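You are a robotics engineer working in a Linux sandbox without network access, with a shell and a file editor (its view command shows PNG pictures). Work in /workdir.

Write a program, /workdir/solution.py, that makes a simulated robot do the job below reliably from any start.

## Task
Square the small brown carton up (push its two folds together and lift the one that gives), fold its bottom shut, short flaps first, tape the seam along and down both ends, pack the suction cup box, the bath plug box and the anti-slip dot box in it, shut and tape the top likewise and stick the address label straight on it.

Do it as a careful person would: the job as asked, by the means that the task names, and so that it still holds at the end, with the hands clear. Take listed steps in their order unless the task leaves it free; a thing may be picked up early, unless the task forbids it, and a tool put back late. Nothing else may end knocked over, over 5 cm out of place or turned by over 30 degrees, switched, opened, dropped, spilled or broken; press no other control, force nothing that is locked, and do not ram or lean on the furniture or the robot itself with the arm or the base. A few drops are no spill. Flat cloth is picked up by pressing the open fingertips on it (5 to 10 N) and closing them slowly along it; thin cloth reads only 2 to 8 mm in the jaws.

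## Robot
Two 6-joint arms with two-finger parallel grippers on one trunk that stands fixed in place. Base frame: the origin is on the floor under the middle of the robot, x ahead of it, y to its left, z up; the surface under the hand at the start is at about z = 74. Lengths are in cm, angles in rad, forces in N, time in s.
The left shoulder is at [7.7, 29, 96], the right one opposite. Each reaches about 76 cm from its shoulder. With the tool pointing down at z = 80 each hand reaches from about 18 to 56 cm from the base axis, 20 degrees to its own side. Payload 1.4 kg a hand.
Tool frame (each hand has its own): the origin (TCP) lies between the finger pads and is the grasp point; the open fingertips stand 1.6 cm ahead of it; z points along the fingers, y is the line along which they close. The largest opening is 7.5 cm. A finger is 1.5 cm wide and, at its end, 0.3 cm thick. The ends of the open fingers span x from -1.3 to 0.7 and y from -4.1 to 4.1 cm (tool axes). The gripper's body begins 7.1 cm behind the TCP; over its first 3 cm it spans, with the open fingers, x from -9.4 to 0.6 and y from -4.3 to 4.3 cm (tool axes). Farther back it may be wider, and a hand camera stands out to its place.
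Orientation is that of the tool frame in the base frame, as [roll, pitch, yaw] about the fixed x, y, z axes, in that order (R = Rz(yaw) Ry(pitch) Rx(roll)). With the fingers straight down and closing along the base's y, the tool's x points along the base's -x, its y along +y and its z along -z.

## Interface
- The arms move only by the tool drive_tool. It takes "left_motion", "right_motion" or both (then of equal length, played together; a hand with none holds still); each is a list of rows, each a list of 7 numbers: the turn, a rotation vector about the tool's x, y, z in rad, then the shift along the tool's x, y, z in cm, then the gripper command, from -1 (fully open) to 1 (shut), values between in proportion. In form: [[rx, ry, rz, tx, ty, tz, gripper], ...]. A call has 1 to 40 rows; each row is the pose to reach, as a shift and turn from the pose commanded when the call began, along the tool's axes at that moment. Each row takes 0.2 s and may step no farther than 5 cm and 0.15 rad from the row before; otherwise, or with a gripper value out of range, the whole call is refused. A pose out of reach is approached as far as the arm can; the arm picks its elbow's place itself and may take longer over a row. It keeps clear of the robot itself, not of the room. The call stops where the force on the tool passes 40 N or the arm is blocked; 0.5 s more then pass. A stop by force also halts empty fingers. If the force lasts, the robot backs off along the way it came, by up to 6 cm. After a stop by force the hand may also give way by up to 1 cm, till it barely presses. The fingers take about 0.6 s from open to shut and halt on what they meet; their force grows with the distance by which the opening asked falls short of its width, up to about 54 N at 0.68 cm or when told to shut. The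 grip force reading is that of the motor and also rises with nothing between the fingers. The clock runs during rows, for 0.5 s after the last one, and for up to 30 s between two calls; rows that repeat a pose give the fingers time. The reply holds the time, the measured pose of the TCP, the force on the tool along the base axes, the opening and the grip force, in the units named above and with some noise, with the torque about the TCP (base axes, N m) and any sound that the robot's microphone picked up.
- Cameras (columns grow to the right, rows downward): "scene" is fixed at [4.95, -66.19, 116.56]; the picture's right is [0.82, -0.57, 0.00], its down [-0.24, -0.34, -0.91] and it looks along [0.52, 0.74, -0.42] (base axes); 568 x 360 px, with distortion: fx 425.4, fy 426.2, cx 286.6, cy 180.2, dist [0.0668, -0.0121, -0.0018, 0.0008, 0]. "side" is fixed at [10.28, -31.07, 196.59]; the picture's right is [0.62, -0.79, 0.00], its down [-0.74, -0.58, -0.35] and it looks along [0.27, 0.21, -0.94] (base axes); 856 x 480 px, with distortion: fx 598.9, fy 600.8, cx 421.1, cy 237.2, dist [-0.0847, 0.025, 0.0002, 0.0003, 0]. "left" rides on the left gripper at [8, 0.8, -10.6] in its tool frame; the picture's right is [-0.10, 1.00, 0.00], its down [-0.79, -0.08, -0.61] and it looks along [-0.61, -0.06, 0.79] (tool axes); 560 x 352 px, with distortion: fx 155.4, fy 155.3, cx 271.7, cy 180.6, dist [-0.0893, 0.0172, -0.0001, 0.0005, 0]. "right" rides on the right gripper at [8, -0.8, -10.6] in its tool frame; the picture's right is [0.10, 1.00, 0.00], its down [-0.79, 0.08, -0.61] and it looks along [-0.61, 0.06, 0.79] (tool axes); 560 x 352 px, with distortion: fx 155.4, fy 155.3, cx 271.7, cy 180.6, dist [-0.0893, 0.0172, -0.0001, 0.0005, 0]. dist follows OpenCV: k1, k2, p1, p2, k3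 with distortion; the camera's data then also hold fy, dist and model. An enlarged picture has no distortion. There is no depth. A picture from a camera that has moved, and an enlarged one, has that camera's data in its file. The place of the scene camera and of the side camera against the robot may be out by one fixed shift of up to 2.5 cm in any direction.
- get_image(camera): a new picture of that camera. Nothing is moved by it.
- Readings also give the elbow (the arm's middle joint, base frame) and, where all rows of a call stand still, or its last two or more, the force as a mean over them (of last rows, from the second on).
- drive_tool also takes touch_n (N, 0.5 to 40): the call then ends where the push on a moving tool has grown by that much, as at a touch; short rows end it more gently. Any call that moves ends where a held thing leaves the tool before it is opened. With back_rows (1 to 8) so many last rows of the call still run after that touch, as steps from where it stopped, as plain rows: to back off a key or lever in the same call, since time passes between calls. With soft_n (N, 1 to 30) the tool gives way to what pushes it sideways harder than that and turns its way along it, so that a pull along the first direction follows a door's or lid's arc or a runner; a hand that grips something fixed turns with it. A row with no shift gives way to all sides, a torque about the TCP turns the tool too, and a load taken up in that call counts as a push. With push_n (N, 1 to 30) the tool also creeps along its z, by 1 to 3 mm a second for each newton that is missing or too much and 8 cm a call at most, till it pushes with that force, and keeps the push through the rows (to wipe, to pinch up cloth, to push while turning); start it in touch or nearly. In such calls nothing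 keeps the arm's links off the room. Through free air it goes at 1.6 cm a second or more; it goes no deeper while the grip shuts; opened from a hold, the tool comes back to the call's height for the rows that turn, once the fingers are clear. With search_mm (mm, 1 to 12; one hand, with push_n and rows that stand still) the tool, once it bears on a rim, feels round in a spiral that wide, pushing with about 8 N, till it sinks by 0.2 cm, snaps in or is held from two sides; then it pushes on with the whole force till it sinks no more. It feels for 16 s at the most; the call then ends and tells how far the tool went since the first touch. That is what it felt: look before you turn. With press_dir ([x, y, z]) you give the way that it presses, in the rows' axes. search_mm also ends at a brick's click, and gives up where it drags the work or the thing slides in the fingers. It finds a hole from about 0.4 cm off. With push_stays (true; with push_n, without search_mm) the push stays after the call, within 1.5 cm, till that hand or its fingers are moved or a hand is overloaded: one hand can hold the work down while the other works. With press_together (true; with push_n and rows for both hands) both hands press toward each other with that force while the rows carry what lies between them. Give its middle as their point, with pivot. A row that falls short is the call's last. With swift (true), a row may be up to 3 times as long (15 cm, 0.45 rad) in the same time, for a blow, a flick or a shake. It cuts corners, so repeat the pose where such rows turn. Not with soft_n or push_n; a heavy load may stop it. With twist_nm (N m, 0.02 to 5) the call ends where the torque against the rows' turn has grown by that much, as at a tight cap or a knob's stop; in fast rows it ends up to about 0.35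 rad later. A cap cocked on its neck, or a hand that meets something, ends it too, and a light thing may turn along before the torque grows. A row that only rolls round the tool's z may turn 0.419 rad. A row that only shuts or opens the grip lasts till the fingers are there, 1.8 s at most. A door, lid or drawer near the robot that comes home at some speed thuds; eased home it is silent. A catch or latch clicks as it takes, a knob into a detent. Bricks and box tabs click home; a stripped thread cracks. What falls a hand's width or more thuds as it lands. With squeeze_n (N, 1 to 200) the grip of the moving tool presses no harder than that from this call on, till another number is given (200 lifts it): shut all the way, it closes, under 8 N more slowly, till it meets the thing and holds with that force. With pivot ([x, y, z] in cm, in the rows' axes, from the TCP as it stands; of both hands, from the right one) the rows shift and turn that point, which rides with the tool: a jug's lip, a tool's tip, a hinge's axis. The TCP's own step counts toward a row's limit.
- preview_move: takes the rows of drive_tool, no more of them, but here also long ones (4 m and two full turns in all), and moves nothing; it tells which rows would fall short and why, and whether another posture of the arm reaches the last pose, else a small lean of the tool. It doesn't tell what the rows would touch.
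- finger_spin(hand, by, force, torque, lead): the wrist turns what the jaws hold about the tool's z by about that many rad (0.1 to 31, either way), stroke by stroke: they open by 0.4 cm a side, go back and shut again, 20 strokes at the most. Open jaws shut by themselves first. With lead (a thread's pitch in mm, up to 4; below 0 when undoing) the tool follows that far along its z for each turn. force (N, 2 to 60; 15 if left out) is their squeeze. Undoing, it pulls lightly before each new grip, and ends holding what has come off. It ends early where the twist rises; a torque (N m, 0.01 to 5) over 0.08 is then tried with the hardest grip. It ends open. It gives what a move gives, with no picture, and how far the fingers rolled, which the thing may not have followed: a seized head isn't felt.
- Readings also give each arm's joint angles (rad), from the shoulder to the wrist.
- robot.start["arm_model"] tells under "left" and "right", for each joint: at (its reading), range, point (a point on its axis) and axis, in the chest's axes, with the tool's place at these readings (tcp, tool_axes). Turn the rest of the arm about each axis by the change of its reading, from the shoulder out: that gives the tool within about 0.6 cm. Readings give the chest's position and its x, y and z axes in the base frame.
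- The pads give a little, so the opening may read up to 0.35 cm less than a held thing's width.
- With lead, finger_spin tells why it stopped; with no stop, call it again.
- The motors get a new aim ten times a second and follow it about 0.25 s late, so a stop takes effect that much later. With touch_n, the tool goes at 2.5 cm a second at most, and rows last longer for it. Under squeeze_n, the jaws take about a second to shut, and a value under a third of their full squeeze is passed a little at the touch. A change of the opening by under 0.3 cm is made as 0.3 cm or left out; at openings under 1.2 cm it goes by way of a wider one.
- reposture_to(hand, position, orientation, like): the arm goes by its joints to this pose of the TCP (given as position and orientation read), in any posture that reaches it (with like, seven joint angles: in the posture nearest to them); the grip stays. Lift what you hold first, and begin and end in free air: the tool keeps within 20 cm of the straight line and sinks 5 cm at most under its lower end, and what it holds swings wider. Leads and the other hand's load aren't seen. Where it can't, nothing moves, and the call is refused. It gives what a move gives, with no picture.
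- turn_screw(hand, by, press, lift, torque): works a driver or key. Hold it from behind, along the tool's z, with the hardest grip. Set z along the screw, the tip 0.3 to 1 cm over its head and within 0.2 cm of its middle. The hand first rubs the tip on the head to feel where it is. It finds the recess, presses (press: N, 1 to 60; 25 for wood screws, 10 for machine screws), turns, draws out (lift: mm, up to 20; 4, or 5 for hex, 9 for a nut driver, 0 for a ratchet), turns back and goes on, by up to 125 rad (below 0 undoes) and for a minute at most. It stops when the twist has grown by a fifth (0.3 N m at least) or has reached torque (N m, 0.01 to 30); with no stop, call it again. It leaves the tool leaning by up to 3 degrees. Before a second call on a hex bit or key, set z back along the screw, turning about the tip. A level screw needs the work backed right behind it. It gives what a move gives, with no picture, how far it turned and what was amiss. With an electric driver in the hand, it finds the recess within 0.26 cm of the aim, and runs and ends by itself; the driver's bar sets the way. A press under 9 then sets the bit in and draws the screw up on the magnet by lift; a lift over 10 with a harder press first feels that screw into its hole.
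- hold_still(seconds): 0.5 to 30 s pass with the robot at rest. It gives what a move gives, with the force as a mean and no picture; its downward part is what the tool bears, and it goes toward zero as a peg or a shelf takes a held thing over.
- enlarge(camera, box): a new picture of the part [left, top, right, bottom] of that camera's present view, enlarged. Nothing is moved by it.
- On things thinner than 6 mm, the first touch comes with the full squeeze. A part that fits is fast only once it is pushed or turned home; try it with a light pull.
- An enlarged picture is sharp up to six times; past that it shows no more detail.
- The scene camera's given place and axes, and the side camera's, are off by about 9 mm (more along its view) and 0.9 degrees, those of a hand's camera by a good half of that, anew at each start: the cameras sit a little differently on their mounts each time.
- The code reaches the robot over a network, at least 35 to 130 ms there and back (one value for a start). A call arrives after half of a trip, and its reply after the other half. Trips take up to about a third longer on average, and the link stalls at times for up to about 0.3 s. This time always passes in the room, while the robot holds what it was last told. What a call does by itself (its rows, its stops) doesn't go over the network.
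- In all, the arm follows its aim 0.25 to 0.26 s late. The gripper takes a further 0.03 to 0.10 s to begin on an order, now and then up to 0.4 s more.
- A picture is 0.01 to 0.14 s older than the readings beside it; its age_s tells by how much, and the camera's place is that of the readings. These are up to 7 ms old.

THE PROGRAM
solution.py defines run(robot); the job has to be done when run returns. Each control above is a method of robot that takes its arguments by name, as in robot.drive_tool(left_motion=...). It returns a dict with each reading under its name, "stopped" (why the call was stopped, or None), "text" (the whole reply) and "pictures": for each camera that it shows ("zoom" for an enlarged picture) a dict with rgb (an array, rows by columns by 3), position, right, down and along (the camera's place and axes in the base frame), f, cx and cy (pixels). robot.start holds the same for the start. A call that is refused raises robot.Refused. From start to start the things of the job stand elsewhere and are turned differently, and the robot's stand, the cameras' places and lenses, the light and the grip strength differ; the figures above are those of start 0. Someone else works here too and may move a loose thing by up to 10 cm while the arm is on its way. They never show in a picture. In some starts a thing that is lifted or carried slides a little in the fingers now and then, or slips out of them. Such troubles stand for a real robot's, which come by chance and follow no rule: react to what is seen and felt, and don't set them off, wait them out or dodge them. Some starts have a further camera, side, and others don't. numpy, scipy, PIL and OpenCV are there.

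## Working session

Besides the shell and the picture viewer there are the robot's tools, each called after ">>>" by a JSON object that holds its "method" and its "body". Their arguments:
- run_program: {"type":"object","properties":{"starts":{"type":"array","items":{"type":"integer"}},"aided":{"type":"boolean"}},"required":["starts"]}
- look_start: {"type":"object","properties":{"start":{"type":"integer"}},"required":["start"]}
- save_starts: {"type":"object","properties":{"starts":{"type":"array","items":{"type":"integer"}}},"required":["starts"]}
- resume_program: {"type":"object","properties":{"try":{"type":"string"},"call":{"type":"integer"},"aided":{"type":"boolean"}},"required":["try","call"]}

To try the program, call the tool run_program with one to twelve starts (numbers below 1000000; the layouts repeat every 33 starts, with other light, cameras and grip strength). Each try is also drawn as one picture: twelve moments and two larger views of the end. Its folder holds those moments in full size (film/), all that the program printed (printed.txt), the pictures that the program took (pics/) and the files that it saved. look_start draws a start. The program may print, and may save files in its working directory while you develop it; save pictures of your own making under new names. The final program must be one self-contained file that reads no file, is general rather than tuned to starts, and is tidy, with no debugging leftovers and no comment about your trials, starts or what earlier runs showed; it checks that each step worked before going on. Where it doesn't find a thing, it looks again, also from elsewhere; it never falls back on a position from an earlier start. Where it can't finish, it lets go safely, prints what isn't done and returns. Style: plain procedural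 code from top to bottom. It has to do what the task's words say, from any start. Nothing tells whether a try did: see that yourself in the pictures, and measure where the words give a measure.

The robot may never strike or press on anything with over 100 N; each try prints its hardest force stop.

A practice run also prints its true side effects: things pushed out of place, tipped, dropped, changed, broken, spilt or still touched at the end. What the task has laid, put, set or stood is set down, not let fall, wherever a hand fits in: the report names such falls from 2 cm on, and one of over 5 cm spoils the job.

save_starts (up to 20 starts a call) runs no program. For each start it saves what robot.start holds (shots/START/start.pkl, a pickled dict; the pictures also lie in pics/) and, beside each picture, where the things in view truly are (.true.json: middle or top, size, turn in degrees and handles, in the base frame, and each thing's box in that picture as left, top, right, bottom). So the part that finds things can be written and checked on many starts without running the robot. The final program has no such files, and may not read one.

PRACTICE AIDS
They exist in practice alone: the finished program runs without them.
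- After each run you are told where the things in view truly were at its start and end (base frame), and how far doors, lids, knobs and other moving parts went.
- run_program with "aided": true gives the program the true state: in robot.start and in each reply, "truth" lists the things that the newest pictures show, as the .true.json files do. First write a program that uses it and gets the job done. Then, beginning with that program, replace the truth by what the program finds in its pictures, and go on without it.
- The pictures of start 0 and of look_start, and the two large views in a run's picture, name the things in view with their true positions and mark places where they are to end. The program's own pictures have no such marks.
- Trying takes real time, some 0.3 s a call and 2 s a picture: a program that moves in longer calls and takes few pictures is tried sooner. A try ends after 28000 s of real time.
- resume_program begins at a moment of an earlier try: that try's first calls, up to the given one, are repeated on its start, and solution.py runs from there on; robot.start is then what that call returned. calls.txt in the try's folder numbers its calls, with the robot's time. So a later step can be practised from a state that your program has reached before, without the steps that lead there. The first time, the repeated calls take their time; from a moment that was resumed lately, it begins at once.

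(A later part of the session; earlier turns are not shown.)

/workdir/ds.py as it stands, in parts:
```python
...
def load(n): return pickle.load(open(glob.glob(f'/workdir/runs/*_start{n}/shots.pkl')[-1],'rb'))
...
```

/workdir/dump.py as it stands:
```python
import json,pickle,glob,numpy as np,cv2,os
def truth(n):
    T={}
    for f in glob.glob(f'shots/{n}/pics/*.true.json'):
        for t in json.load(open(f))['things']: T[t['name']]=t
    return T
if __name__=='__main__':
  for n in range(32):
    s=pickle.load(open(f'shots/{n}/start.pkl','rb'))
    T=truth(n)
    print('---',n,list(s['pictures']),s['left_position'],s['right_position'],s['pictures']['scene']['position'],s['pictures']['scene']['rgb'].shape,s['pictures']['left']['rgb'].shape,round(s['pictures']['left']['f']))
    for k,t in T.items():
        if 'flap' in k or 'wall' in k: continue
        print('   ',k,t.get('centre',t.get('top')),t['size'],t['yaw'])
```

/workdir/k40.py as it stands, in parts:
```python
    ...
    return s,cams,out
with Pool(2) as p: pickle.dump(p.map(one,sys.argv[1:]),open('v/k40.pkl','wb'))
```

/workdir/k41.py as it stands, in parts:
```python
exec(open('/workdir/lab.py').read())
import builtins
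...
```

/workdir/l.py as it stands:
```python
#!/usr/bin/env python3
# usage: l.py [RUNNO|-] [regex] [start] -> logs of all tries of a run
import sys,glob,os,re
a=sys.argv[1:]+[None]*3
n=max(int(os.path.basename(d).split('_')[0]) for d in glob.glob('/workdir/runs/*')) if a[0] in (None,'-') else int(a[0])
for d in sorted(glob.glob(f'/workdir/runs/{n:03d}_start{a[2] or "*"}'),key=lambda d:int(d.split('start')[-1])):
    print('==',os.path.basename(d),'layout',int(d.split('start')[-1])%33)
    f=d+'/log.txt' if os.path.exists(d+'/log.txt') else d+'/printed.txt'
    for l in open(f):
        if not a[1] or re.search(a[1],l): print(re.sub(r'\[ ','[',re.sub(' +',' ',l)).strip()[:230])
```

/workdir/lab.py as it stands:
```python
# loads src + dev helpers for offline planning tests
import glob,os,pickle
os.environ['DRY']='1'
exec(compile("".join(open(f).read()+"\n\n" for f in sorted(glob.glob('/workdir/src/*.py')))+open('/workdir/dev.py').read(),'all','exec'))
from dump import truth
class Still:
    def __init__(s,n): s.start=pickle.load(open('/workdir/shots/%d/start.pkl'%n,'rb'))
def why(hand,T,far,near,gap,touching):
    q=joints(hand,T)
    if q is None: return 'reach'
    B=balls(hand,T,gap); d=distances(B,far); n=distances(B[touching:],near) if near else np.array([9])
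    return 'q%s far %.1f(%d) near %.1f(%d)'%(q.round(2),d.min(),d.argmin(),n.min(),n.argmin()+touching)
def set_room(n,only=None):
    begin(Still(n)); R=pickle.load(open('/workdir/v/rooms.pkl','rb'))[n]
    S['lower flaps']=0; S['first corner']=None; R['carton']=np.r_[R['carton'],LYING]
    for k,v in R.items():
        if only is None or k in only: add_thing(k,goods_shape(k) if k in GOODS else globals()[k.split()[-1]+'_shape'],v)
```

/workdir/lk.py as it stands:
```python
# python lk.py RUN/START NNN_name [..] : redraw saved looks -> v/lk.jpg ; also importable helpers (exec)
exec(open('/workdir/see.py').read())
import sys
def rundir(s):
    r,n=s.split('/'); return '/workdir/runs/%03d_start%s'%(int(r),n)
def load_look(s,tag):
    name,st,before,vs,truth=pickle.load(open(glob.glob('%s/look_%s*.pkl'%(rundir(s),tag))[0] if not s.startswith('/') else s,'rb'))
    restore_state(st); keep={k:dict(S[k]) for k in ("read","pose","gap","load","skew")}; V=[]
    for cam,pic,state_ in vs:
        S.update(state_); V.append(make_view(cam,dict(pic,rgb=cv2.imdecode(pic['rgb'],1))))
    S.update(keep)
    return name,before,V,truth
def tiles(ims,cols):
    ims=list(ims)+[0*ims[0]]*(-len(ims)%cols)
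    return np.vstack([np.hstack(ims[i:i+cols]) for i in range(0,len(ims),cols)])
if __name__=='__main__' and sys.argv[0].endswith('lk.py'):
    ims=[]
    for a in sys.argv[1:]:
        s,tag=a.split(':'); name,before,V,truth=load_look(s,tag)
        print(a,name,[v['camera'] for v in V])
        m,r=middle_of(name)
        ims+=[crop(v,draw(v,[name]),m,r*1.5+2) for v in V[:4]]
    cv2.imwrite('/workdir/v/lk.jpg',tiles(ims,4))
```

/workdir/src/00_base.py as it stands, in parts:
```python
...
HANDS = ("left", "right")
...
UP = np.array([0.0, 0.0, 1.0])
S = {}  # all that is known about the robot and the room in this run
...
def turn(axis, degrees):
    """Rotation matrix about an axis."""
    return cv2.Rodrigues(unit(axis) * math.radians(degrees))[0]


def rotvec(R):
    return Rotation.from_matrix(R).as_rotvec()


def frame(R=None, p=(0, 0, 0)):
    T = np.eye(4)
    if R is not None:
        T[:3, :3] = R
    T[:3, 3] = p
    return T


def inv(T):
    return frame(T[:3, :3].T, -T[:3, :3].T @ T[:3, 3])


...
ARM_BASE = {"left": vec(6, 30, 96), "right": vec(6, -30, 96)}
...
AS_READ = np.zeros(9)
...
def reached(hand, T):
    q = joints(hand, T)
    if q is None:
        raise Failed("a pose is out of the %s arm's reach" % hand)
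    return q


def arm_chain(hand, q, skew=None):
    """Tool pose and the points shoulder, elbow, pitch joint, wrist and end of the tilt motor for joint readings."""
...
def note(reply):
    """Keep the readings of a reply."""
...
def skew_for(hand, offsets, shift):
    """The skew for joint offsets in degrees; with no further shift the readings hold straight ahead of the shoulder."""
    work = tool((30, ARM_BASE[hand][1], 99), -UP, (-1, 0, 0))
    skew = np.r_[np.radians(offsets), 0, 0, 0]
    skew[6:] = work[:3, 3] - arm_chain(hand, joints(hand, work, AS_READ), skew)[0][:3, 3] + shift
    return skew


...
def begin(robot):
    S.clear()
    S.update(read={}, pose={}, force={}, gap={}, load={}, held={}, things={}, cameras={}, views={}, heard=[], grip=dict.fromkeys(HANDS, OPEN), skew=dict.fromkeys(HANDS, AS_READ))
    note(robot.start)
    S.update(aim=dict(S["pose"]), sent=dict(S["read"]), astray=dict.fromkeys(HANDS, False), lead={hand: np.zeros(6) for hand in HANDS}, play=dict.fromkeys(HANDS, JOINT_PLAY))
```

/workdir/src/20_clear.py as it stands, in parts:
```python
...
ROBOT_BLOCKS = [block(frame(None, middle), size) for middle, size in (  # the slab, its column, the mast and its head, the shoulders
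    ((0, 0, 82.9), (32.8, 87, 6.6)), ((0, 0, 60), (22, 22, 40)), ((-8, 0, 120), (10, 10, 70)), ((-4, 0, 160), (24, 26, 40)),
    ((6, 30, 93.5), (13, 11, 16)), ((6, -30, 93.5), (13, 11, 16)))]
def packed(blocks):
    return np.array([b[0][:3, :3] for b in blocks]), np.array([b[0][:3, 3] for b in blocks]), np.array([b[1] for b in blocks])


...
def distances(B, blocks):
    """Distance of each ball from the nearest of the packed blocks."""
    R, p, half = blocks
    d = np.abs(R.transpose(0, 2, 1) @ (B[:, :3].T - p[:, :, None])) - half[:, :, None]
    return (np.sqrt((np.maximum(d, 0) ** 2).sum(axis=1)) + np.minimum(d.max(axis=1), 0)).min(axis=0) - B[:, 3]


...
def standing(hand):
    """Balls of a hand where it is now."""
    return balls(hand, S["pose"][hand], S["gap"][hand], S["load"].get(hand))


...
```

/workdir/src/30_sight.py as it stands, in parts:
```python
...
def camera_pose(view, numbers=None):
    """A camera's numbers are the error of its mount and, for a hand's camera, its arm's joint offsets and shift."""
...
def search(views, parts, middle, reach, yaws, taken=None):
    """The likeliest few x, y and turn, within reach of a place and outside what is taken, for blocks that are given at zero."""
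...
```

```bash
cd /workdir && export OMP_NUM_THREADS=1 && cat > k42.py <<'EOF'
exec(open('/workdir/lab.py').read())
import builtins
for s,cams,out in pickle.load(open('v/k40.pkl','rb')):
    S['cameras']=cams; h=sys.argv[2]
    if s!=sys.argv[1]: continue
    for v in sorted(out[h],key=lambda v:v['joints'][0]):
        if v['n']>70 and not v['load']:
            q=v['joints']; R=arm_chain(h,q,AS_READ)[0]; T=v['T']@inv(v['mount']@frame(None,cams[h]['seat'])); A=turn(UP,np.degrees(q[0]))
            builtins.print(re.sub(' +',' ',' '.join(map(str,(q.round(1),R[:3,3].round().astype(int),'slope',int(90-np.degrees(q[1:4].sum())),'turn',(A.T@np.degrees(rotvec(T[:3,:3]@R[:3,:3].T))).round(1),'d',(T-R)[:3,3].round(1),'rtz',(A.T@(T-R)[:3,3]).round(1))))).replace('[ ','['))
EOF
python k42.py 74/245 right
```

```text
[-1.2 0.8 1.3 1. 0.7 1.3] [34 -67 90] slope -89 turn [2.2 10.3 0.8] d [3.3 2.5 -0.3] rtz [-1.2 4. -0.3]
[-1.2 0.8 1.3 1.2 1. -1.9] [33 -68 87] slope -95 turn [1.6 9.9 0.4] d [3.3 3.1 -0. ] rtz [-1.8 4.2 -0. ]
[-1.1 0.5 1.9 1.3 0.8 -1.4] [25 -47 86] slope -122 turn [1.4 9.5 -0.7] d [3.3 2.2 1.9] rtz [-0.4 3.9 1.9]
[-0.9 0.8 1.3 0.8 0.1 1.9] [44 -66 83] slope -76 turn [2.5 11.1 1.5] d [0.4 3.2 -1.3] rtz [-2.2 2.4 -1.3]
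[-0.8 0.8 1.3 0.7 0.4 -1.1] [43 -66 82] slope -69 turn [1.1 10.8 1.1] d [0.2 3.2 -1.7] rtz [-2.1 2.3 -1.7]
[-0.8 0.7 1.6 0.4 0.2 -0.7] [43 -63 83] slope -60 turn [0.9 11. 1.8] d [0.6 2.8 -1.8] rtz [-1.5 2.5 -1.8]
[-0.4 0.6 1.8 0.6 -0. -0.4] [41 -46 81] slope -80 turn [1.8 11.2 0.6] d [-1.2 1.5 -0.3] rtz [-1.7 1. -0.3]
[-0.3 0.1 1.5 1.3 0.3 0.8] [39 -32 104] slope -77 turn [1.5 10.3 1.2] d [0.5 1.2 -0.6] rtz [0.1 1.3 -0.6]
[-0.2 -0.5 2. 1.1 -0.1 -0.1] [27 -36 104] slope -62 turn [1.3 11.2 1.8] d [0.3 0.9 -1.6] rtz [0.1 0.9 -1.6]
[-0.1 -0.1 1.9 1.2 -0. -0.1] [30 -33 99] slope -79 turn [1.6 9.6 2.3] d [0.3 0.2 -0.6] rtz [0.3 0.2 -0.6]
[-0.1 0.6 1.5 1.3 0. -1.7] [41 -37 87] slope -104 turn [1.8 9.6 0.2] d [-1.7 0.3 0.6] rtz [-1.7 0.2 0.6]
[0.1 -0.7 2.6 0.3 0.5 1.1] [30 -17 99] slope -37 turn [0.8 10.2 1.9] d [-0.5 -0.4 -3. ] rtz [-0.5 -0.4 -3. ]
[0.2 -0.2 2.5 0.2 0.3 1. ] [34 -17 90] slope -55 turn [0.5 9.5 2. ] d [-0.3 -0.3 -2.7] rtz [-0.3 -0.2 -2.7]
[0.2 0.7 0.8 1.3 0.1 -0.5] [52 -22 101] slope -70 turn [1.6 11.3 0.8] d [-2.7 -1. -1.1] rtz [-2.8 -0.4 -1.1]
[0.2 -0.1 1.9 0.7 0.3 0.8] [38 -14 101] slope -58 turn [0.9 10.3 3. ] d [0.3 -0.7 -2.1] rtz [0.1 -0.8 -2.1]
[0.3 -0.4 1.9 1.1 0.3 -1.1] [31 -22 104] slope -62 turn [1.9 10.4 1.2] d [0.2 -1.1 -2. ] rtz [-0.1 -1.1 -2. ]
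[0.3 0.5 1.2 1.1 0. -0.4] [47 -16 98] slope -71 turn [1.8 11.5 1.9] d [-1.2 -1.5 -1.2] rtz [-1.7 -1. -1.2]
[0.4 0.1 1.7 1.3 0. 0.4] [29 -17 99] slope -89 turn [2.6 10.3 0.7] d [0.4 -2. 0.3] rtz [-0.5 -2. 0.3]
[0.5 0.4 0.8 1.1 -0.2 1.3] [49 -5 119] slope -39 turn [1.1 11.4 3.2] d [0.4 -1.8 -4.1] rtz [-0.6 -1.8 -4.1]
[0.5 0.8 1. 1.2 -0. 1.2] [46 -1 91] slope -79 turn [2.1 11.4 1.2] d [-1.4 -2.8 -1.1] rtz [-2.6 -1.7 -1.1]
[0.9 1.1 0.8 0.9 -0.4 -1.8] [50 7 83] slope -75 turn [2.7 11.1 1.1] d [-0.3 -3.6 -2.2] rtz [-2.9 -2.1 -2.2]
[0.9 1. 0.7 1. -0.1 0.4] [39 14 89] slope -66 turn [2.2 11.5 1.5] d [-0.9 -3.7 -1.6] rtz [-3.5 -1.5 -1.6]
```

```bash
cd /workdir && export OMP_NUM_THREADS=1 && grep -n "rec.pkl" -B1 -A1 dev.py | cut -c1-200; grep -n "rec.append\|REC.append" dev.py | cut -c1-300; python - <<'EOF'
import pickle
r=pickle.load(open('/workdir/runs/074_start245/rec.pkl','rb')); print(len(r),[type(x) for x in r[50]] if not isinstance(r[50],dict) else r[50].keys())
for x in r[50]:
    if isinstance(x,dict): print(list(x.keys()))
EOF
```

```text
81-    open("log.txt", "w").write("\n".join(_LOG) + "\n")
82:    pickle.dump(_REC, open("rec.pkl", "wb"))
83-def true_flat(robot):
23:            _REC.append((self.n, name, {k: v for k, v in kw.items() if "motion" not in k}, {k: v for k, v in r.items() if k != "pictures"}, {h: S["aim"][h].copy() for h in S.get("aim", {})}))
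409 [<class 'int'>, <class 'str'>, <class 'dict'>, <class 'dict'>, <class 'dict'>]
[]
['stopped', 'text', 'time', 'left_position', 'left_orientation', 'left_ft_force', 'left_wrist_torque', 'left_finger_gap', 'left_grip_force', 'left_joint angles', 'left_elbow', 'right_position', 'right_orientation', 'right_ft_force', 'right_wrist_torque', 'right_finger_gap', 'right_grip_force', 'right_joint angles', 'right_elbow', "left joints allow a turn about the tool's z of", "right joints allow a turn about the tool's z of", 'chest position', 'chest axes', 'truth']
['left', 'right']
```

```bash
cd /workdir && export OMP_NUM_THREADS=1 && cat > k43.py <<'EOF'
exec(open('/workdir/lab.py').read())
import builtins
r=pickle.load(open('/workdir/runs/074_start245/rec.pkl','rb'))
for i in (2,17,48,77,96,122,156,354):
    o=r[i][3]; h='right'; T=frame(Rotation.from_euler('xyz',o[h+'_orientation']).as_matrix(),o[h+'_position']); q=np.delete(o[h+'_joint angles'],2)
    builtins.print(i,q,(T-arm_chain(h,q,AS_READ)[0])[:3,3],np.array(o[h+'_elbow'])-arm_chain(h,q,AS_READ)[1][1],o['chest position'])
EOF
python k43.py; python lk.py 74/245:097_cart 74/245:049_cart
```

```text
74/245:097_cart carton ['scene', 'right', 'left', 'side']
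74/245:049_cart carton ['scene', 'right', 'left', 'side']Traceback (most recent call last):
  File "/workdir/k43.py", line 5, in <module>
    o=r[i][3]; h='right'; T=frame(Rotation.from_euler('xyz',o[h+'_orientation']).as_matrix(),o[h+'_position']); q=np.delete(o[h+'_joint angles'],2)
                                                            ~^^^^^^^^^^^^^^^^^^
KeyError: 'right_orientation'
```

View /workdir/v/lk.jpg

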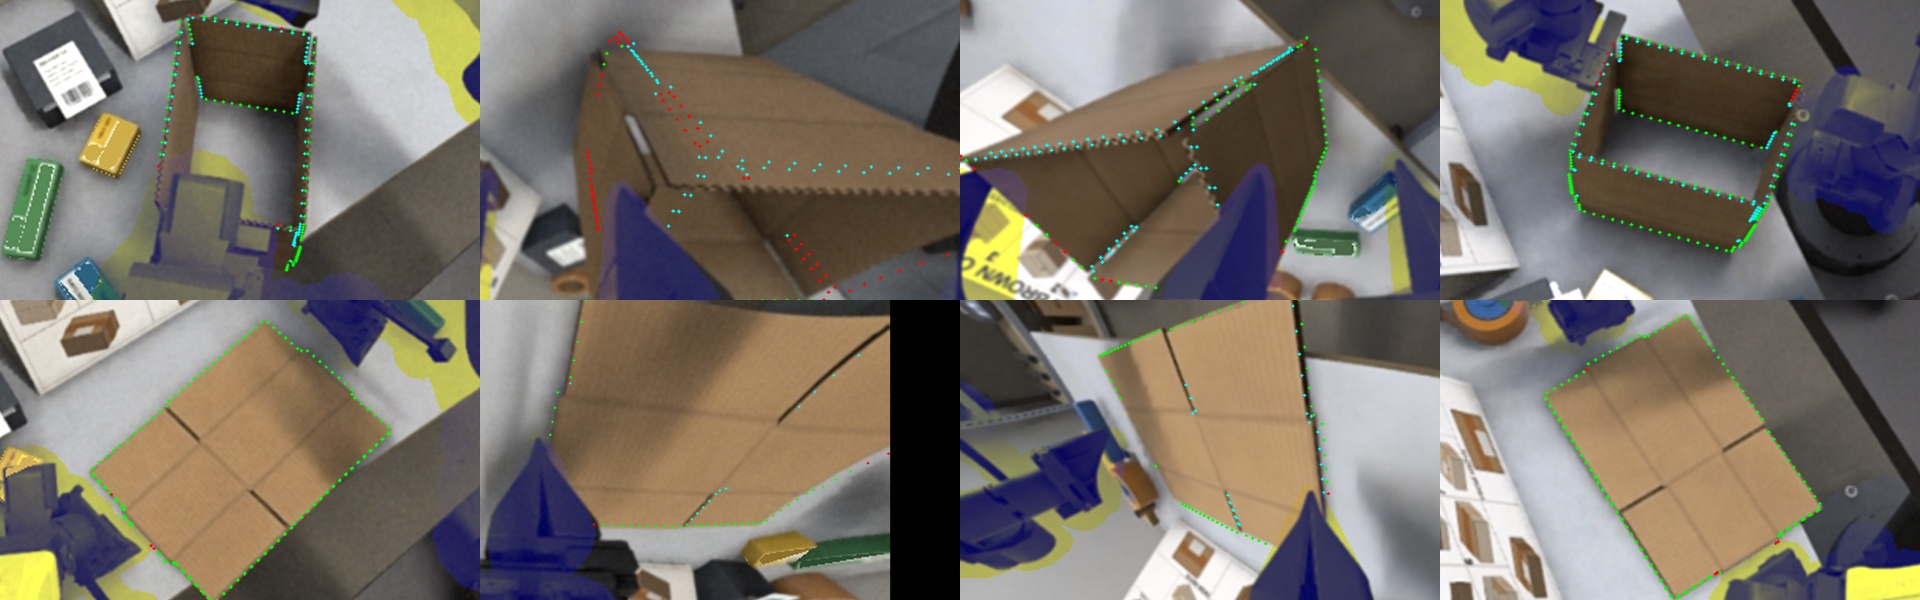

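```bash
cd /workdir && export OMP_NUM_THREADS=1 && cat > k43.py <<'EOF'
exec(open('/workdir/lab.py').read())
import builtins
r=pickle.load(open('/workdir/runs/074_start245/rec.pkl','rb')); h='right'
for i in (2,17,48,77,96,122,156,354):
    o=[x[3] for x in r[:i+1] if h+'_orientation' in x[3]][-1]; T=frame(Rotation.from_euler('xyz',o[h+'_orientation']).as_matrix(),o[h+'_position']); q=np.delete(o[h+'_joint angles'],2)
    builtins.print(i,q,(T-arm_chain(h,q,AS_READ)[0])[:3,3],np.array(o[h+'_elbow'])-arm_chain(h,q,AS_READ)[1][1],o['chest position'])
EOF
python k43.py
```

```text
2 [-0.19 -0.47  1.98  1.15  1.66 -0.12] [  4.41 -19.77 -15.42] [-0.02 -0.    0.02] [0.0, -0.02, 96.0]
17 [-1.24  0.81  1.29  1.03  0.84  1.33] [-0.84 -0.33 -1.46] [-0.01 -0.03  0.01] [0.0, -0.02, 96.0]
48 [-0.37  0.59  1.75  0.62  1.61 -0.43] [ -4.47 -18.72 -15.13] [ 0.06 -0.02 -0.05] [0.0, -0.02, 96.0]
77 [-0.46 -0.22  1.95  1.24  1.6  -0.45] [ -6.04 -18.32 -14.96] [-0.07 -0.01 -0.08] [0.0, -0.02, 96.0]
96 [ 0.2   0.66  0.84  1.31  1.51 -0.51] [  7.86 -16.5  -12.89] [-0.05 -0.02  0.05] [0.0, -0.02, 96.0]
122 [ 0.07 -0.66  2.62  0.27  1.07  1.06] [ 6.67 -4.54 -4.91] [ 0.04 -0.03 -0.01] [0.0, -0.02, 96.0]
156 [-0.81  0.83  1.3   0.65  1.21 -1.11] [ -6.88 -10.03  -6.97] [0.04 0.04 0.02] [0.0, -0.02, 96.0]
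354 [0.93 1.   0.71 1.02 1.7  0.41] [ 18.41  -3.22 -18.88] [ 0.02 -0.05  0.01] [0.0, -0.02, 96.0]
```

```bash
cd /workdir && export OMP_NUM_THREADS=1 && cat > k44.py <<'EOF'
exec(open('/workdir/lab.py').read())
import builtins, itertools
D=[]
for s,cams,out in pickle.load(open('v/k40.pkl','rb')):
    S['cameras']=cams
    for h in HANDS:
        p=cams[h]['numbers']; sh=skew_for(h,p[6:12],p[12:])[6:]; sg=np.sign(ARM_BASE[h][1])
        for v in out[h]:
            if v['n']>70 and not v['load']:
                q=v['joints']; R=arm_chain(h,q,AS_READ)[0]; M=inv(v['mount']); e=(v['T']@M-camera_pose(v,p)@M)[:3,3]; P=R[:3,3]-ARM_BASE[h]
                f=dict(x=P[0]/10,y=sg*P[1]/10,z=P[2]/10,r=np.hypot(*P[:2])/10,yy=(P[1]/10)**2,sl=q[1:4].sum(),q1=q[1],q2=q[2],q3=q[3],t2=q[4]**2,t=sg*q[4],h2=q[0]**2,roll=sg*q[5],zx=R[0,2],zz=R[2,2],late=1-v['surv'],dist=np.linalg.norm(P-(24,0,3))/10,xx=R[0,0])
                D.append((s,h,sh,e,f))
for label,E in (('245r',[d for d in D if d[:2]==('74/245','right')]),('rest',[d for d in D if d[:2]!=('74/245','right')])):
    y=np.concatenate([d[3] for d in E]); builtins.print(label,len(E),'rms',np.sqrt((np.array([d[3] for d in E])**2).mean(0)))
    for k in (1,2,3):
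        o=[]
        for c in itertools.combinations(E[0][4],k):
            A=np.vstack([np.outer(d[2],[1]+[d[4][j] for j in c]) for d in E]); w=np.linalg.lstsq(A,y,rcond=None)[0]; o.append((np.sqrt(((y-A@w).reshape(-1,3)**2).mean(0)).round(2).tolist(),c,w.round(2)))
        for a in sorted(o,key=lambda a:np.linalg.norm(a[0]))[:2]: builtins.print('  ',*a)
EOF
python k44.py
```

```text
245r 22 rms [1.19 0.24 0.2 ]
   [0.58, 0.31, 0.21] ('x',) [ 0.4  -0.18]
   [0.63, 0.3, 0.21] ('late',) [ 0.   -0.28]
   [0.54, 0.31, 0.21] ('x', 'late') [ 0.31 -0.12 -0.14]
   [0.54, 0.31, 0.21] ('q2', 'late') [-0.23  0.14 -0.25]
   [0.52, 0.31, 0.21] ('x', 'y', 'z') [ 0.34 -0.16  0.02  0.07]
   [0.52, 0.31, 0.21] ('x', 'z', 'late') [ 0.32 -0.13  0.03 -0.13]
rest 538 rms [0.21 0.23 0.24]
   [0.21, 0.23, 0.23] ('yy',) [-0.03 -0.01]
   [0.21, 0.23, 0.23] ('h2',) [-0.03 -0.07]
   [0.21, 0.23, 0.23] ('x', 'r') [-0.04  0.05 -0.05]
   [0.21, 0.23, 0.23] ('x', 'yy') [-0.07  0.01 -0.  ]
   [0.21, 0.23, 0.23] ('x', 'y', 'r') [-0.04  0.05  0.   -0.04]
   [0.21, 0.23, 0.23] ('x', 'y', 'q1') [-0.14  0.04  0.01 -0.09]
```

```bash
cd /workdir && export OMP_NUM_THREADS=1 && cat > k45.py <<'EOF'
exec(open('/workdir/lab.py').read())
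import builtins
begin(Still(0))
for d in sorted(sum([glob.glob('/workdir/runs/%03d_*'%int(a)) for a in sys.argv[1:]],[])):
    for n,name,kw,o,aim in pickle.load(open(d+'/rec.pkl','rb')):
        m=re.search(r"(\w+) hand out of reach[^()]*\(row \d+: the arm would meet ([^;]*); short by ([\d.]+)|blocked \((hand on the other|[^)]{,30})",o['text'])
        if m:
            note(o); B={h:standing(h) for h in HANDS}; L,R=B.values(); D=np.linalg.norm(L[:,None,:3]-R[None,:,:3],axis=2)-L[:,None,3]-R[None,:,3]
            if m[2] and 'body' in m[2]:
                e=np.array([distances(B[m[1]],packed([b])) for b in ROBOT_BLOCKS]); builtins.print(d[-12:],n,m[1],'body',m[3],'%.1f'%e.min(),[int(i) for i in np.unravel_index(e.argmin(),e.shape)],reached(m[1],S['pose'][m[1]]).round(1))
            else: builtins.print(d[-12:],n,m[1],m[2] or m[4],m[3],'%.1f'%D.min(),[int(i) for i in np.unravel_index(D.argmin(),D.shape)])
EOF
python k45.py 71 73 74 | head -40
```

```text
073_start209 76 right body 1.0 3.7 [0, 3] [-0.3  0.1  2.5  0.8  0.1  1.1]
073_start222 591 left the other arm 0.9 3.3 [1, 42]
074_start245 370 right the other arm 1.6 2.7 [40, 26]
074_start245 400 right the other arm 1.0 2.5 [41, 15]
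074_start251 346 None hand on something outside None 12.4 [36, 15]
074_start251 347 None hand on something outside None 12.4 [36, 15]
074_start251 348 None hand on something outside None 12.8 [36, 15]
074_start260 69 right body 0.7 3.1 [0, 2] [ 0.1  0.3  2.3  0.9  0.  -0.8]
074_start260 80 right body 0.9 0.1 [0, 0] [ 0.4  0.5  2.3  1.  -0.1 -1.1]
074_start260 82 left the other arm 3.8 1.0 [14, 38]
074_start260 83 right the other arm 1.0 1.0 [14, 38]
074_start260 85 right the other arm 1.0 1.0 [14, 38]
074_start260 94 right body 1.0 0.0 [0, 0] [ 0.4  0.5  2.3  1.  -0.1 -1.1]
074_start260 96 left the other arm 0.8 1.5 [28, 48]
074_start260 107 right body 1.2 -0.0 [0, 0] [ 0.4  0.5  2.3  1.1 -0.1 -1.1]
074_start260 109 left the other arm 0.8 2.0 [14, 38]
074_start260 110 right the other arm 0.9 1.9 [28, 38]
074_start260 112 right the other arm 0.7 1.9 [28, 38]
074_start260 113 left the other arm 0.8 1.9 [28, 38]
```

```bash
cd /workdir && ./l.py 74 . 251 | sed -n '/==== 2/,$p' | cut -c1-190 | head -34; sed -n '1,200p' src/40_fold.py
```

```text
! ==== 2 fold the short bottom flaps t140 ck s2 call 55
! places 20 [48. -16. 46.] 3.2 [48. -14. 40.] 3.1
! pinch 4.1 left [0, 3.5, -45, 1] 15 [48. -16. 46.]
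#63 t176 pinched L p[38.2 -5.7 91.8] e[0.2 -0.3 0.8] a1.8 F[0 0 -2] g0.3
#64 t184 set L p[51.2 -8.1 98. ] e[0.1 0.2 -0.1] a0.4 F[4 -4 3] g0.3
wall 83 | 1 0 0 -0 | [47.7 -15.5 86.7] yaw 46 tip 0
#70 see carton [47.9 -15.5] [46. 84. 1. -0. -0. 1. 0.] err [0.2 -0. ] [0 0 1 0 0 1] s94 n385 d0.07 [89, 32]
#74 see carton [47.9 -15.5] [46. 84. 1. -0. -0. 1. 0.] err [0.2 -0. ] [0 0 0 0 0 1] s96 n381 d0.07 [91, 34]
! short 0.45 (-3.5, -1, 12, 0, 0) (-3.5, -1, 0, 40, 15)
flap 15: 1 0 14 12 lag [0.4 0.5] F [6.2 4.8] [-0.3 0.2]
flap 30: 0 -2 31 16 lag [0.2 0.9] F [6.5 6.1] [-0.2 0.2]
flap 45: -2 -5 44 30 lag [0.4 1.1] F [7.2 8. ] [-0.2 0.3]
flap 45: -2 -3 52 46 lag [0.2 0.1] F [6.6 6.8] [-0.6 0.5]
flap 60: -2 -4 65 56 lag [0.1 0.3] F [6.1 6.9] [-0.7 0.6]
flap 75: -2 -2 84 80 lag [0.2 0.7] F [4.6 5.8] [-0.8 0.7]
flap 90: -2 2 90 83 lag [0.5 1. ] F [4.7 7.1] [-0.8 0.7]
flap 110: -2 8 126 88 lag [0.3 2. ] F [2. 11.] [-0.8 0.8]
flap 110: -2 8 112 91 lag [0.3 1.9] F [2.2 13.9] [-0.6 0.6]
flap 110: -2 8 112 91 lag [0.1 1.8] F [2.4 16. ] [-0.6 0.6]
flap 110: -2 8 112 91 lag [0.1 1.6] F [2.3 16. ] [-0.6 0.7]
flap 130: -2 12 152 109 lag [0.1 4.9] F [2.5 15.6] [0.7 -0.3]
flap 130: -2 12 152 109 lag [0.1 4.6] F [2.2 15. ] [0.7 -0.4]
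flap 130: -2 12 152 109 lag [0.1 4.6] F [2. 14.6] [0.7 -0.4]
flap 130: -2 12 152 109 lag [0.3 4.6] F [2. 14.2] [0.7 -0.4]
pinched wall 87 | -1 -0 166 89 | [47.6 -14.5 86.6] yaw 46 tip 0
#97 t236 L p[37.4 -9.7 87.3] e[0.2 0.1 0.1] a0.7 F[-2 1 2] g1.8 R p[53.1 -24.9 93.2] e[1.2 0.4 4.9] a6.4 F[-3 0 11] g1.7
! ==== 3 fold the long bottom flaps t240 ck s3 call 99
#103 see carton [44.8 -14. ] [40. 91. -3. 0. 90. 90. 0.] err [0. -0.2] [-1 1 -2 2 -10 29] s76 n257 d0.09
! long 1.11 (1, 50, -50) (1, 50, 0)
#109 see carton [44.9 -13.9] [40. 90. -2. -1. 90. 90. 0.] err [0. -0.1] [0 0 -1 1 -10 29] s92 n345 d0.08
flap 10: 4 7 100 61 lag [1.2 0.7] F [8.5 7.5] [0.1 -0.1]
flap 10: 4 7 100 61 lag [1. 0.5] F [10.4 8. ] [0.5 0.1]
flap 22: 4 8 100 61 lag [2.7 0.7] F [14.9 8.8] [1. 0.3]
flap 22: 4 8 100 61 lag [2.4 0.7] F [16. 9.7] [1. 0.3]
# ---------------------------------------------------------------- folding the flaps


def on_flap(C, theta, side, angle, along=0.0, off=0.3):
    """A point on a flap's outer face and the way to push it shut."""
    hinge, axis, out, normal, _ = flap(side, theta, angle)
    radius = np.interp(angle, (40, 90, 130), (6.2, 5.0, 5.9))
    return at(C, hinge + out * radius + normal * off + axis * along), -C[:3, :3] @ normal


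def sides_for(C, theta, sides):
    """Which hand takes which of two opposite flaps."""
    return dict(zip(HANDS, sorted(sides, key=lambda side: -at(C, wall(side, theta)[0]) @ vec(0.2, 1, 0))))


def push_flaps(robot, pose, angles, forces):
    """Fold two flaps toward each other; `pose` gives a hand's pose, its touching point and the way to push at an angle.

    Each hand's force is tuned on the way to what its flap needs."""
    aside, stops = dict.fromkeys(HANDS, 0.0), 0
    for angle in angles:
        wanted, share = {hand: pose(hand, angle) for hand in HANDS}, np.interp(angle, (0, 20, 90), (0, 0.8, 1))
        for _ in range(4):
            pushing = [[bearing(hand, T, way * forces[hand] * share + aside[hand], point)] for hand, (T, point, way) in wanted.items()]
            stops += bool(move_both(robot, *pushing, cm=1.2)["stopped"])
            if stops > 2:
                raise Failed("something blocks the flaps")
            short_by = []
            for hand, (T, point, way) in wanted.items():
                miss = at(T, point) - at(S["pose"][hand], point)
                lag = miss @ unit(way)
                forces[hand] = float(np.clip(forces[hand] + 2.0 * lag, 2.0, 16.0))
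                aside[hand] = np.clip(0.7 * aside[hand] + 2.0 * (miss - lag * unit(way)), -4, 4)
                short_by.append(np.linalg.norm(miss - min(lag, 0) * unit(way)))
            flap_state(robot, angle, short_by, forces)  #DEV
            if max(short_by) < 1.0:
                break


def short_flap_pose(C, theta, side, hold, angle, off=0.3):
    """The open hand folds a short flap with its inner finger; the outer one ends outside the wall."""
    along, sign, splay, lean_high, lean_low = hold
    point, way = on_flap(C, theta, side, angle, along, off)
    _, axis, normal, _, _ = wall(side, theta)
    axis, normal = C[:3, :3] @ axis, C[:3, :3] @ normal
    lean = np.interp(angle, (45, 120), (lean_high, lean_low))
    z = -UP * cos(lean) - sign * axis * sin(lean) - normal * sin(splay)
    T = tool(point, z, cross(normal, z) * np.sign(cross(normal, z) @ axis) * sign)
    finger = vec(0, -3.9 * np.sign(T[:3, 1] @ normal), 1.6)
    return tip_at(point, T[:3, :3], finger), finger, way


def plan_short_flaps(C, theta):
    """The hold of each hand with the most room to spare, and that room."""
    who, far, best = sides_for(C, theta, (LEFT, RIGHT)), fixtures(), (-9.0, None)
    angles = (0, 45, 90, 130)
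    near = [packed(carton_blocks(C, theta, (0, 0, a, a))) for a in angles]
    for along in (-3.5, 3.5):
        found = {}
        for hand, side in who.items():
            options = []
            for sign in (1, -1):
                for splay in (0, 12):
                    def spare(lean, keys):
                        return min(margin(hand, short_flap_pose(C, theta, side, (along, sign, splay, lean, lean), angles[k], 2.5 if k == 0 else 0.8)[0],
                                          far, near[k], 7.5, FINGERS) for k in keys)
                    high = max((min(spare(lean, (0, 1)), 1.5) - abs(lean) / 100, lean) for lean in range(-40, 41, 10))
                    low = max((min(spare(lean, (2, 3)), 1.5) - abs(lean) / 100, lean) for lean in range(-20, 21, 5))
                    options.append((min(high[0], low[0]) - splay / 100, (along, sign, splay, high[1], low[1])))
            found[hand] = max(options)
        worth = min(worth for worth, _ in found.values())
        if worth > best[0]:
            best = worth, {hand: hold for hand, (_, hold) in found.items()}
    return best


def fold_short_flaps(robot):
    """Fold both short flaps in and squeeze each against its wall, so that they stay down."""
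    who = sides_for(*carton(), (LEFT, RIGHT))
    worth, holds = plan_short_flaps(*carton())
    log("! short", float(worth), *holds.values())  #DEV

    def pose(hand, angle, off=0.3):
        return short_flap_pose(*carton(), who[hand], holds[hand], angle, off)

    travel_both(robot, {hand: pose(hand, 0, 2.5)[0] for hand in HANDS}, dict.fromkeys(HANDS, OPEN))
    confirm(robot, "carton")
    forces = dict.fromkeys(HANDS, 5.5)
    push_flaps(robot, pose, (15, 30, 45, 60, 75), forces)
    if min(forces.values()) < 2.5:
        raise Failed("the fingers missed the short flaps")
    push_flaps(robot, pose, (90, 110, 130), forces)
    pressed = {hand: bearing(hand, pose(hand, 130)[0], -UP * 3) for hand in HANDS}
    drive(robot, {hand: line(S["aim"][hand], pressed[hand], least=8) for hand in HANDS}, dict.fromkeys(HANDS, gap_command(2.3 if S["lower flaps"] else 1.7)), squeeze_n=30)
    wait(robot, 4)
    carton_state(robot, "pinched"); state(robot)  #DEV
    drive(robot, {hand: [pose(hand, 130)[0]] * 3 for hand in HANDS}, dict.fromkeys(HANDS, OPEN), squeeze_n=200)
    move_both(robot, *[[pose(hand, angle)[0] for angle in (110, 90, 70, 50)] for hand in HANDS], cm=1.5)
    numbers_of("carton")[SHORT_FLAPS] = 90


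def palm_pose(C, theta, side, hold, angle, off=0.3):
    """The open hand leans away from a flap: its upper fingertip folds the flap, its lower one comes to rest on the wall."""
    sign, splay, lean = hold
    point, way = on_flap(C, theta, side, angle, 0, off)
    axis, normal = (C[:3, :3] @ v for v in wall(side, theta)[1:3])
    y = sign * (normal * cos(splay) - UP * sin(splay))
    z = -(UP * cos(splay) + normal * sin(splay)) * cos(lean) + axis * sin(lean)
    finger = vec(0, -sign * (palm_gap(splay) + 0.3) / 2, 1.6)
    return tool(point, z, cross(y, z), finger), finger, way


def palm_gap(splay):
    return min(7.5, 4.9 / cos(splay) - 0.3)


def plan_long_flaps(C, theta):
    """The hold of each hand with the most room to spare, and that room."""
    who, far, found = sides_for(C, theta, (FAR, NEAR)), fixtures(), {}
    stages = [(angle, off, packed(carton_blocks(C, theta, (angle, angle, 90, 90)))) for angle, off in ((0, 2.8), (45, 0.3), (90, 0))]
    for hand, side in who.items():
        options = []
        for hold in product((1, -1), (30, 35, 40, 45, 50), range(-60, 61, 10)):
            spare = min(margin(hand, palm_pose(C, theta, side, hold, angle, off)[0], far, near, palm_gap(hold[1])) for angle, off, near in stages)
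            if spare > -1:
                T, finger, _ = palm_pose(C, theta, side, hold, 90)
                spare = min(spare, margin(hand, bearing(hand, T, -UP * 10, finger), far, None, 7.5) - 0.5)
            options.append((min(spare, 1.5) - abs(hold[2]) / 150 + (hold[1] - 50) / 30, hold))
        found[hand] = max(options)
    return min(worth for worth, _ in found.values()), {hand: hold for hand, (_, hold) in found.items()}


def fold_long_flaps(robot):
    """Crease both long flaps shut; they spring half open again. A hand whose flap is creased already backs the carton up."""
    who = sides_for(*carton(), (FAR, NEAR))
    worth, holds = plan_long_flaps(*carton())
    log("! long", float(worth), *holds.values())  #DEV

    def pose(hand, angle, off=0.3):
        return palm_pose(*carton(), who[hand], holds[hand], angle, off)

    def pushing(hand, angle):
        T, finger, way = pose(hand, angle)
        return (T, finger, way) if numbers_of("carton")[FLAPS][who[hand]] < 33 else (pose(hand, 92)[0], finger, way * vec(1, 1, 0) - UP)

    travel_both(robot, {hand: pose(hand, 0, 2.8)[0] for hand in HANDS}, {hand: gap_command(palm_gap(holds[hand][1])) for hand in HANDS})
    confirm(robot, "carton")
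    push_flaps(robot, pushing, (10, 22, 35, 48, 60, 72, 84, 94, 96), dict.fromkeys(HANDS, 7.0))
    wait(robot, 3)
    carton_state(robot, "pressed")  #DEV
    move_both(robot, *[[pose(hand, *step)[0] for step in ((90, 0.3), (65, 0.6), (35, 1), (0, 1))] for hand in HANDS], cm=1.0)
    numbers_of("carton")[LONG_FLAPS] = 50
    look(robot, "carton", [carton_but(LONG_FLAPS, angles) for angles in ((45, 10), (10, 45))])
    if numbers_of("carton")[LONG_FLAPS].min() < 33:
        raise Failed("the long flaps do not stay half shut")
```

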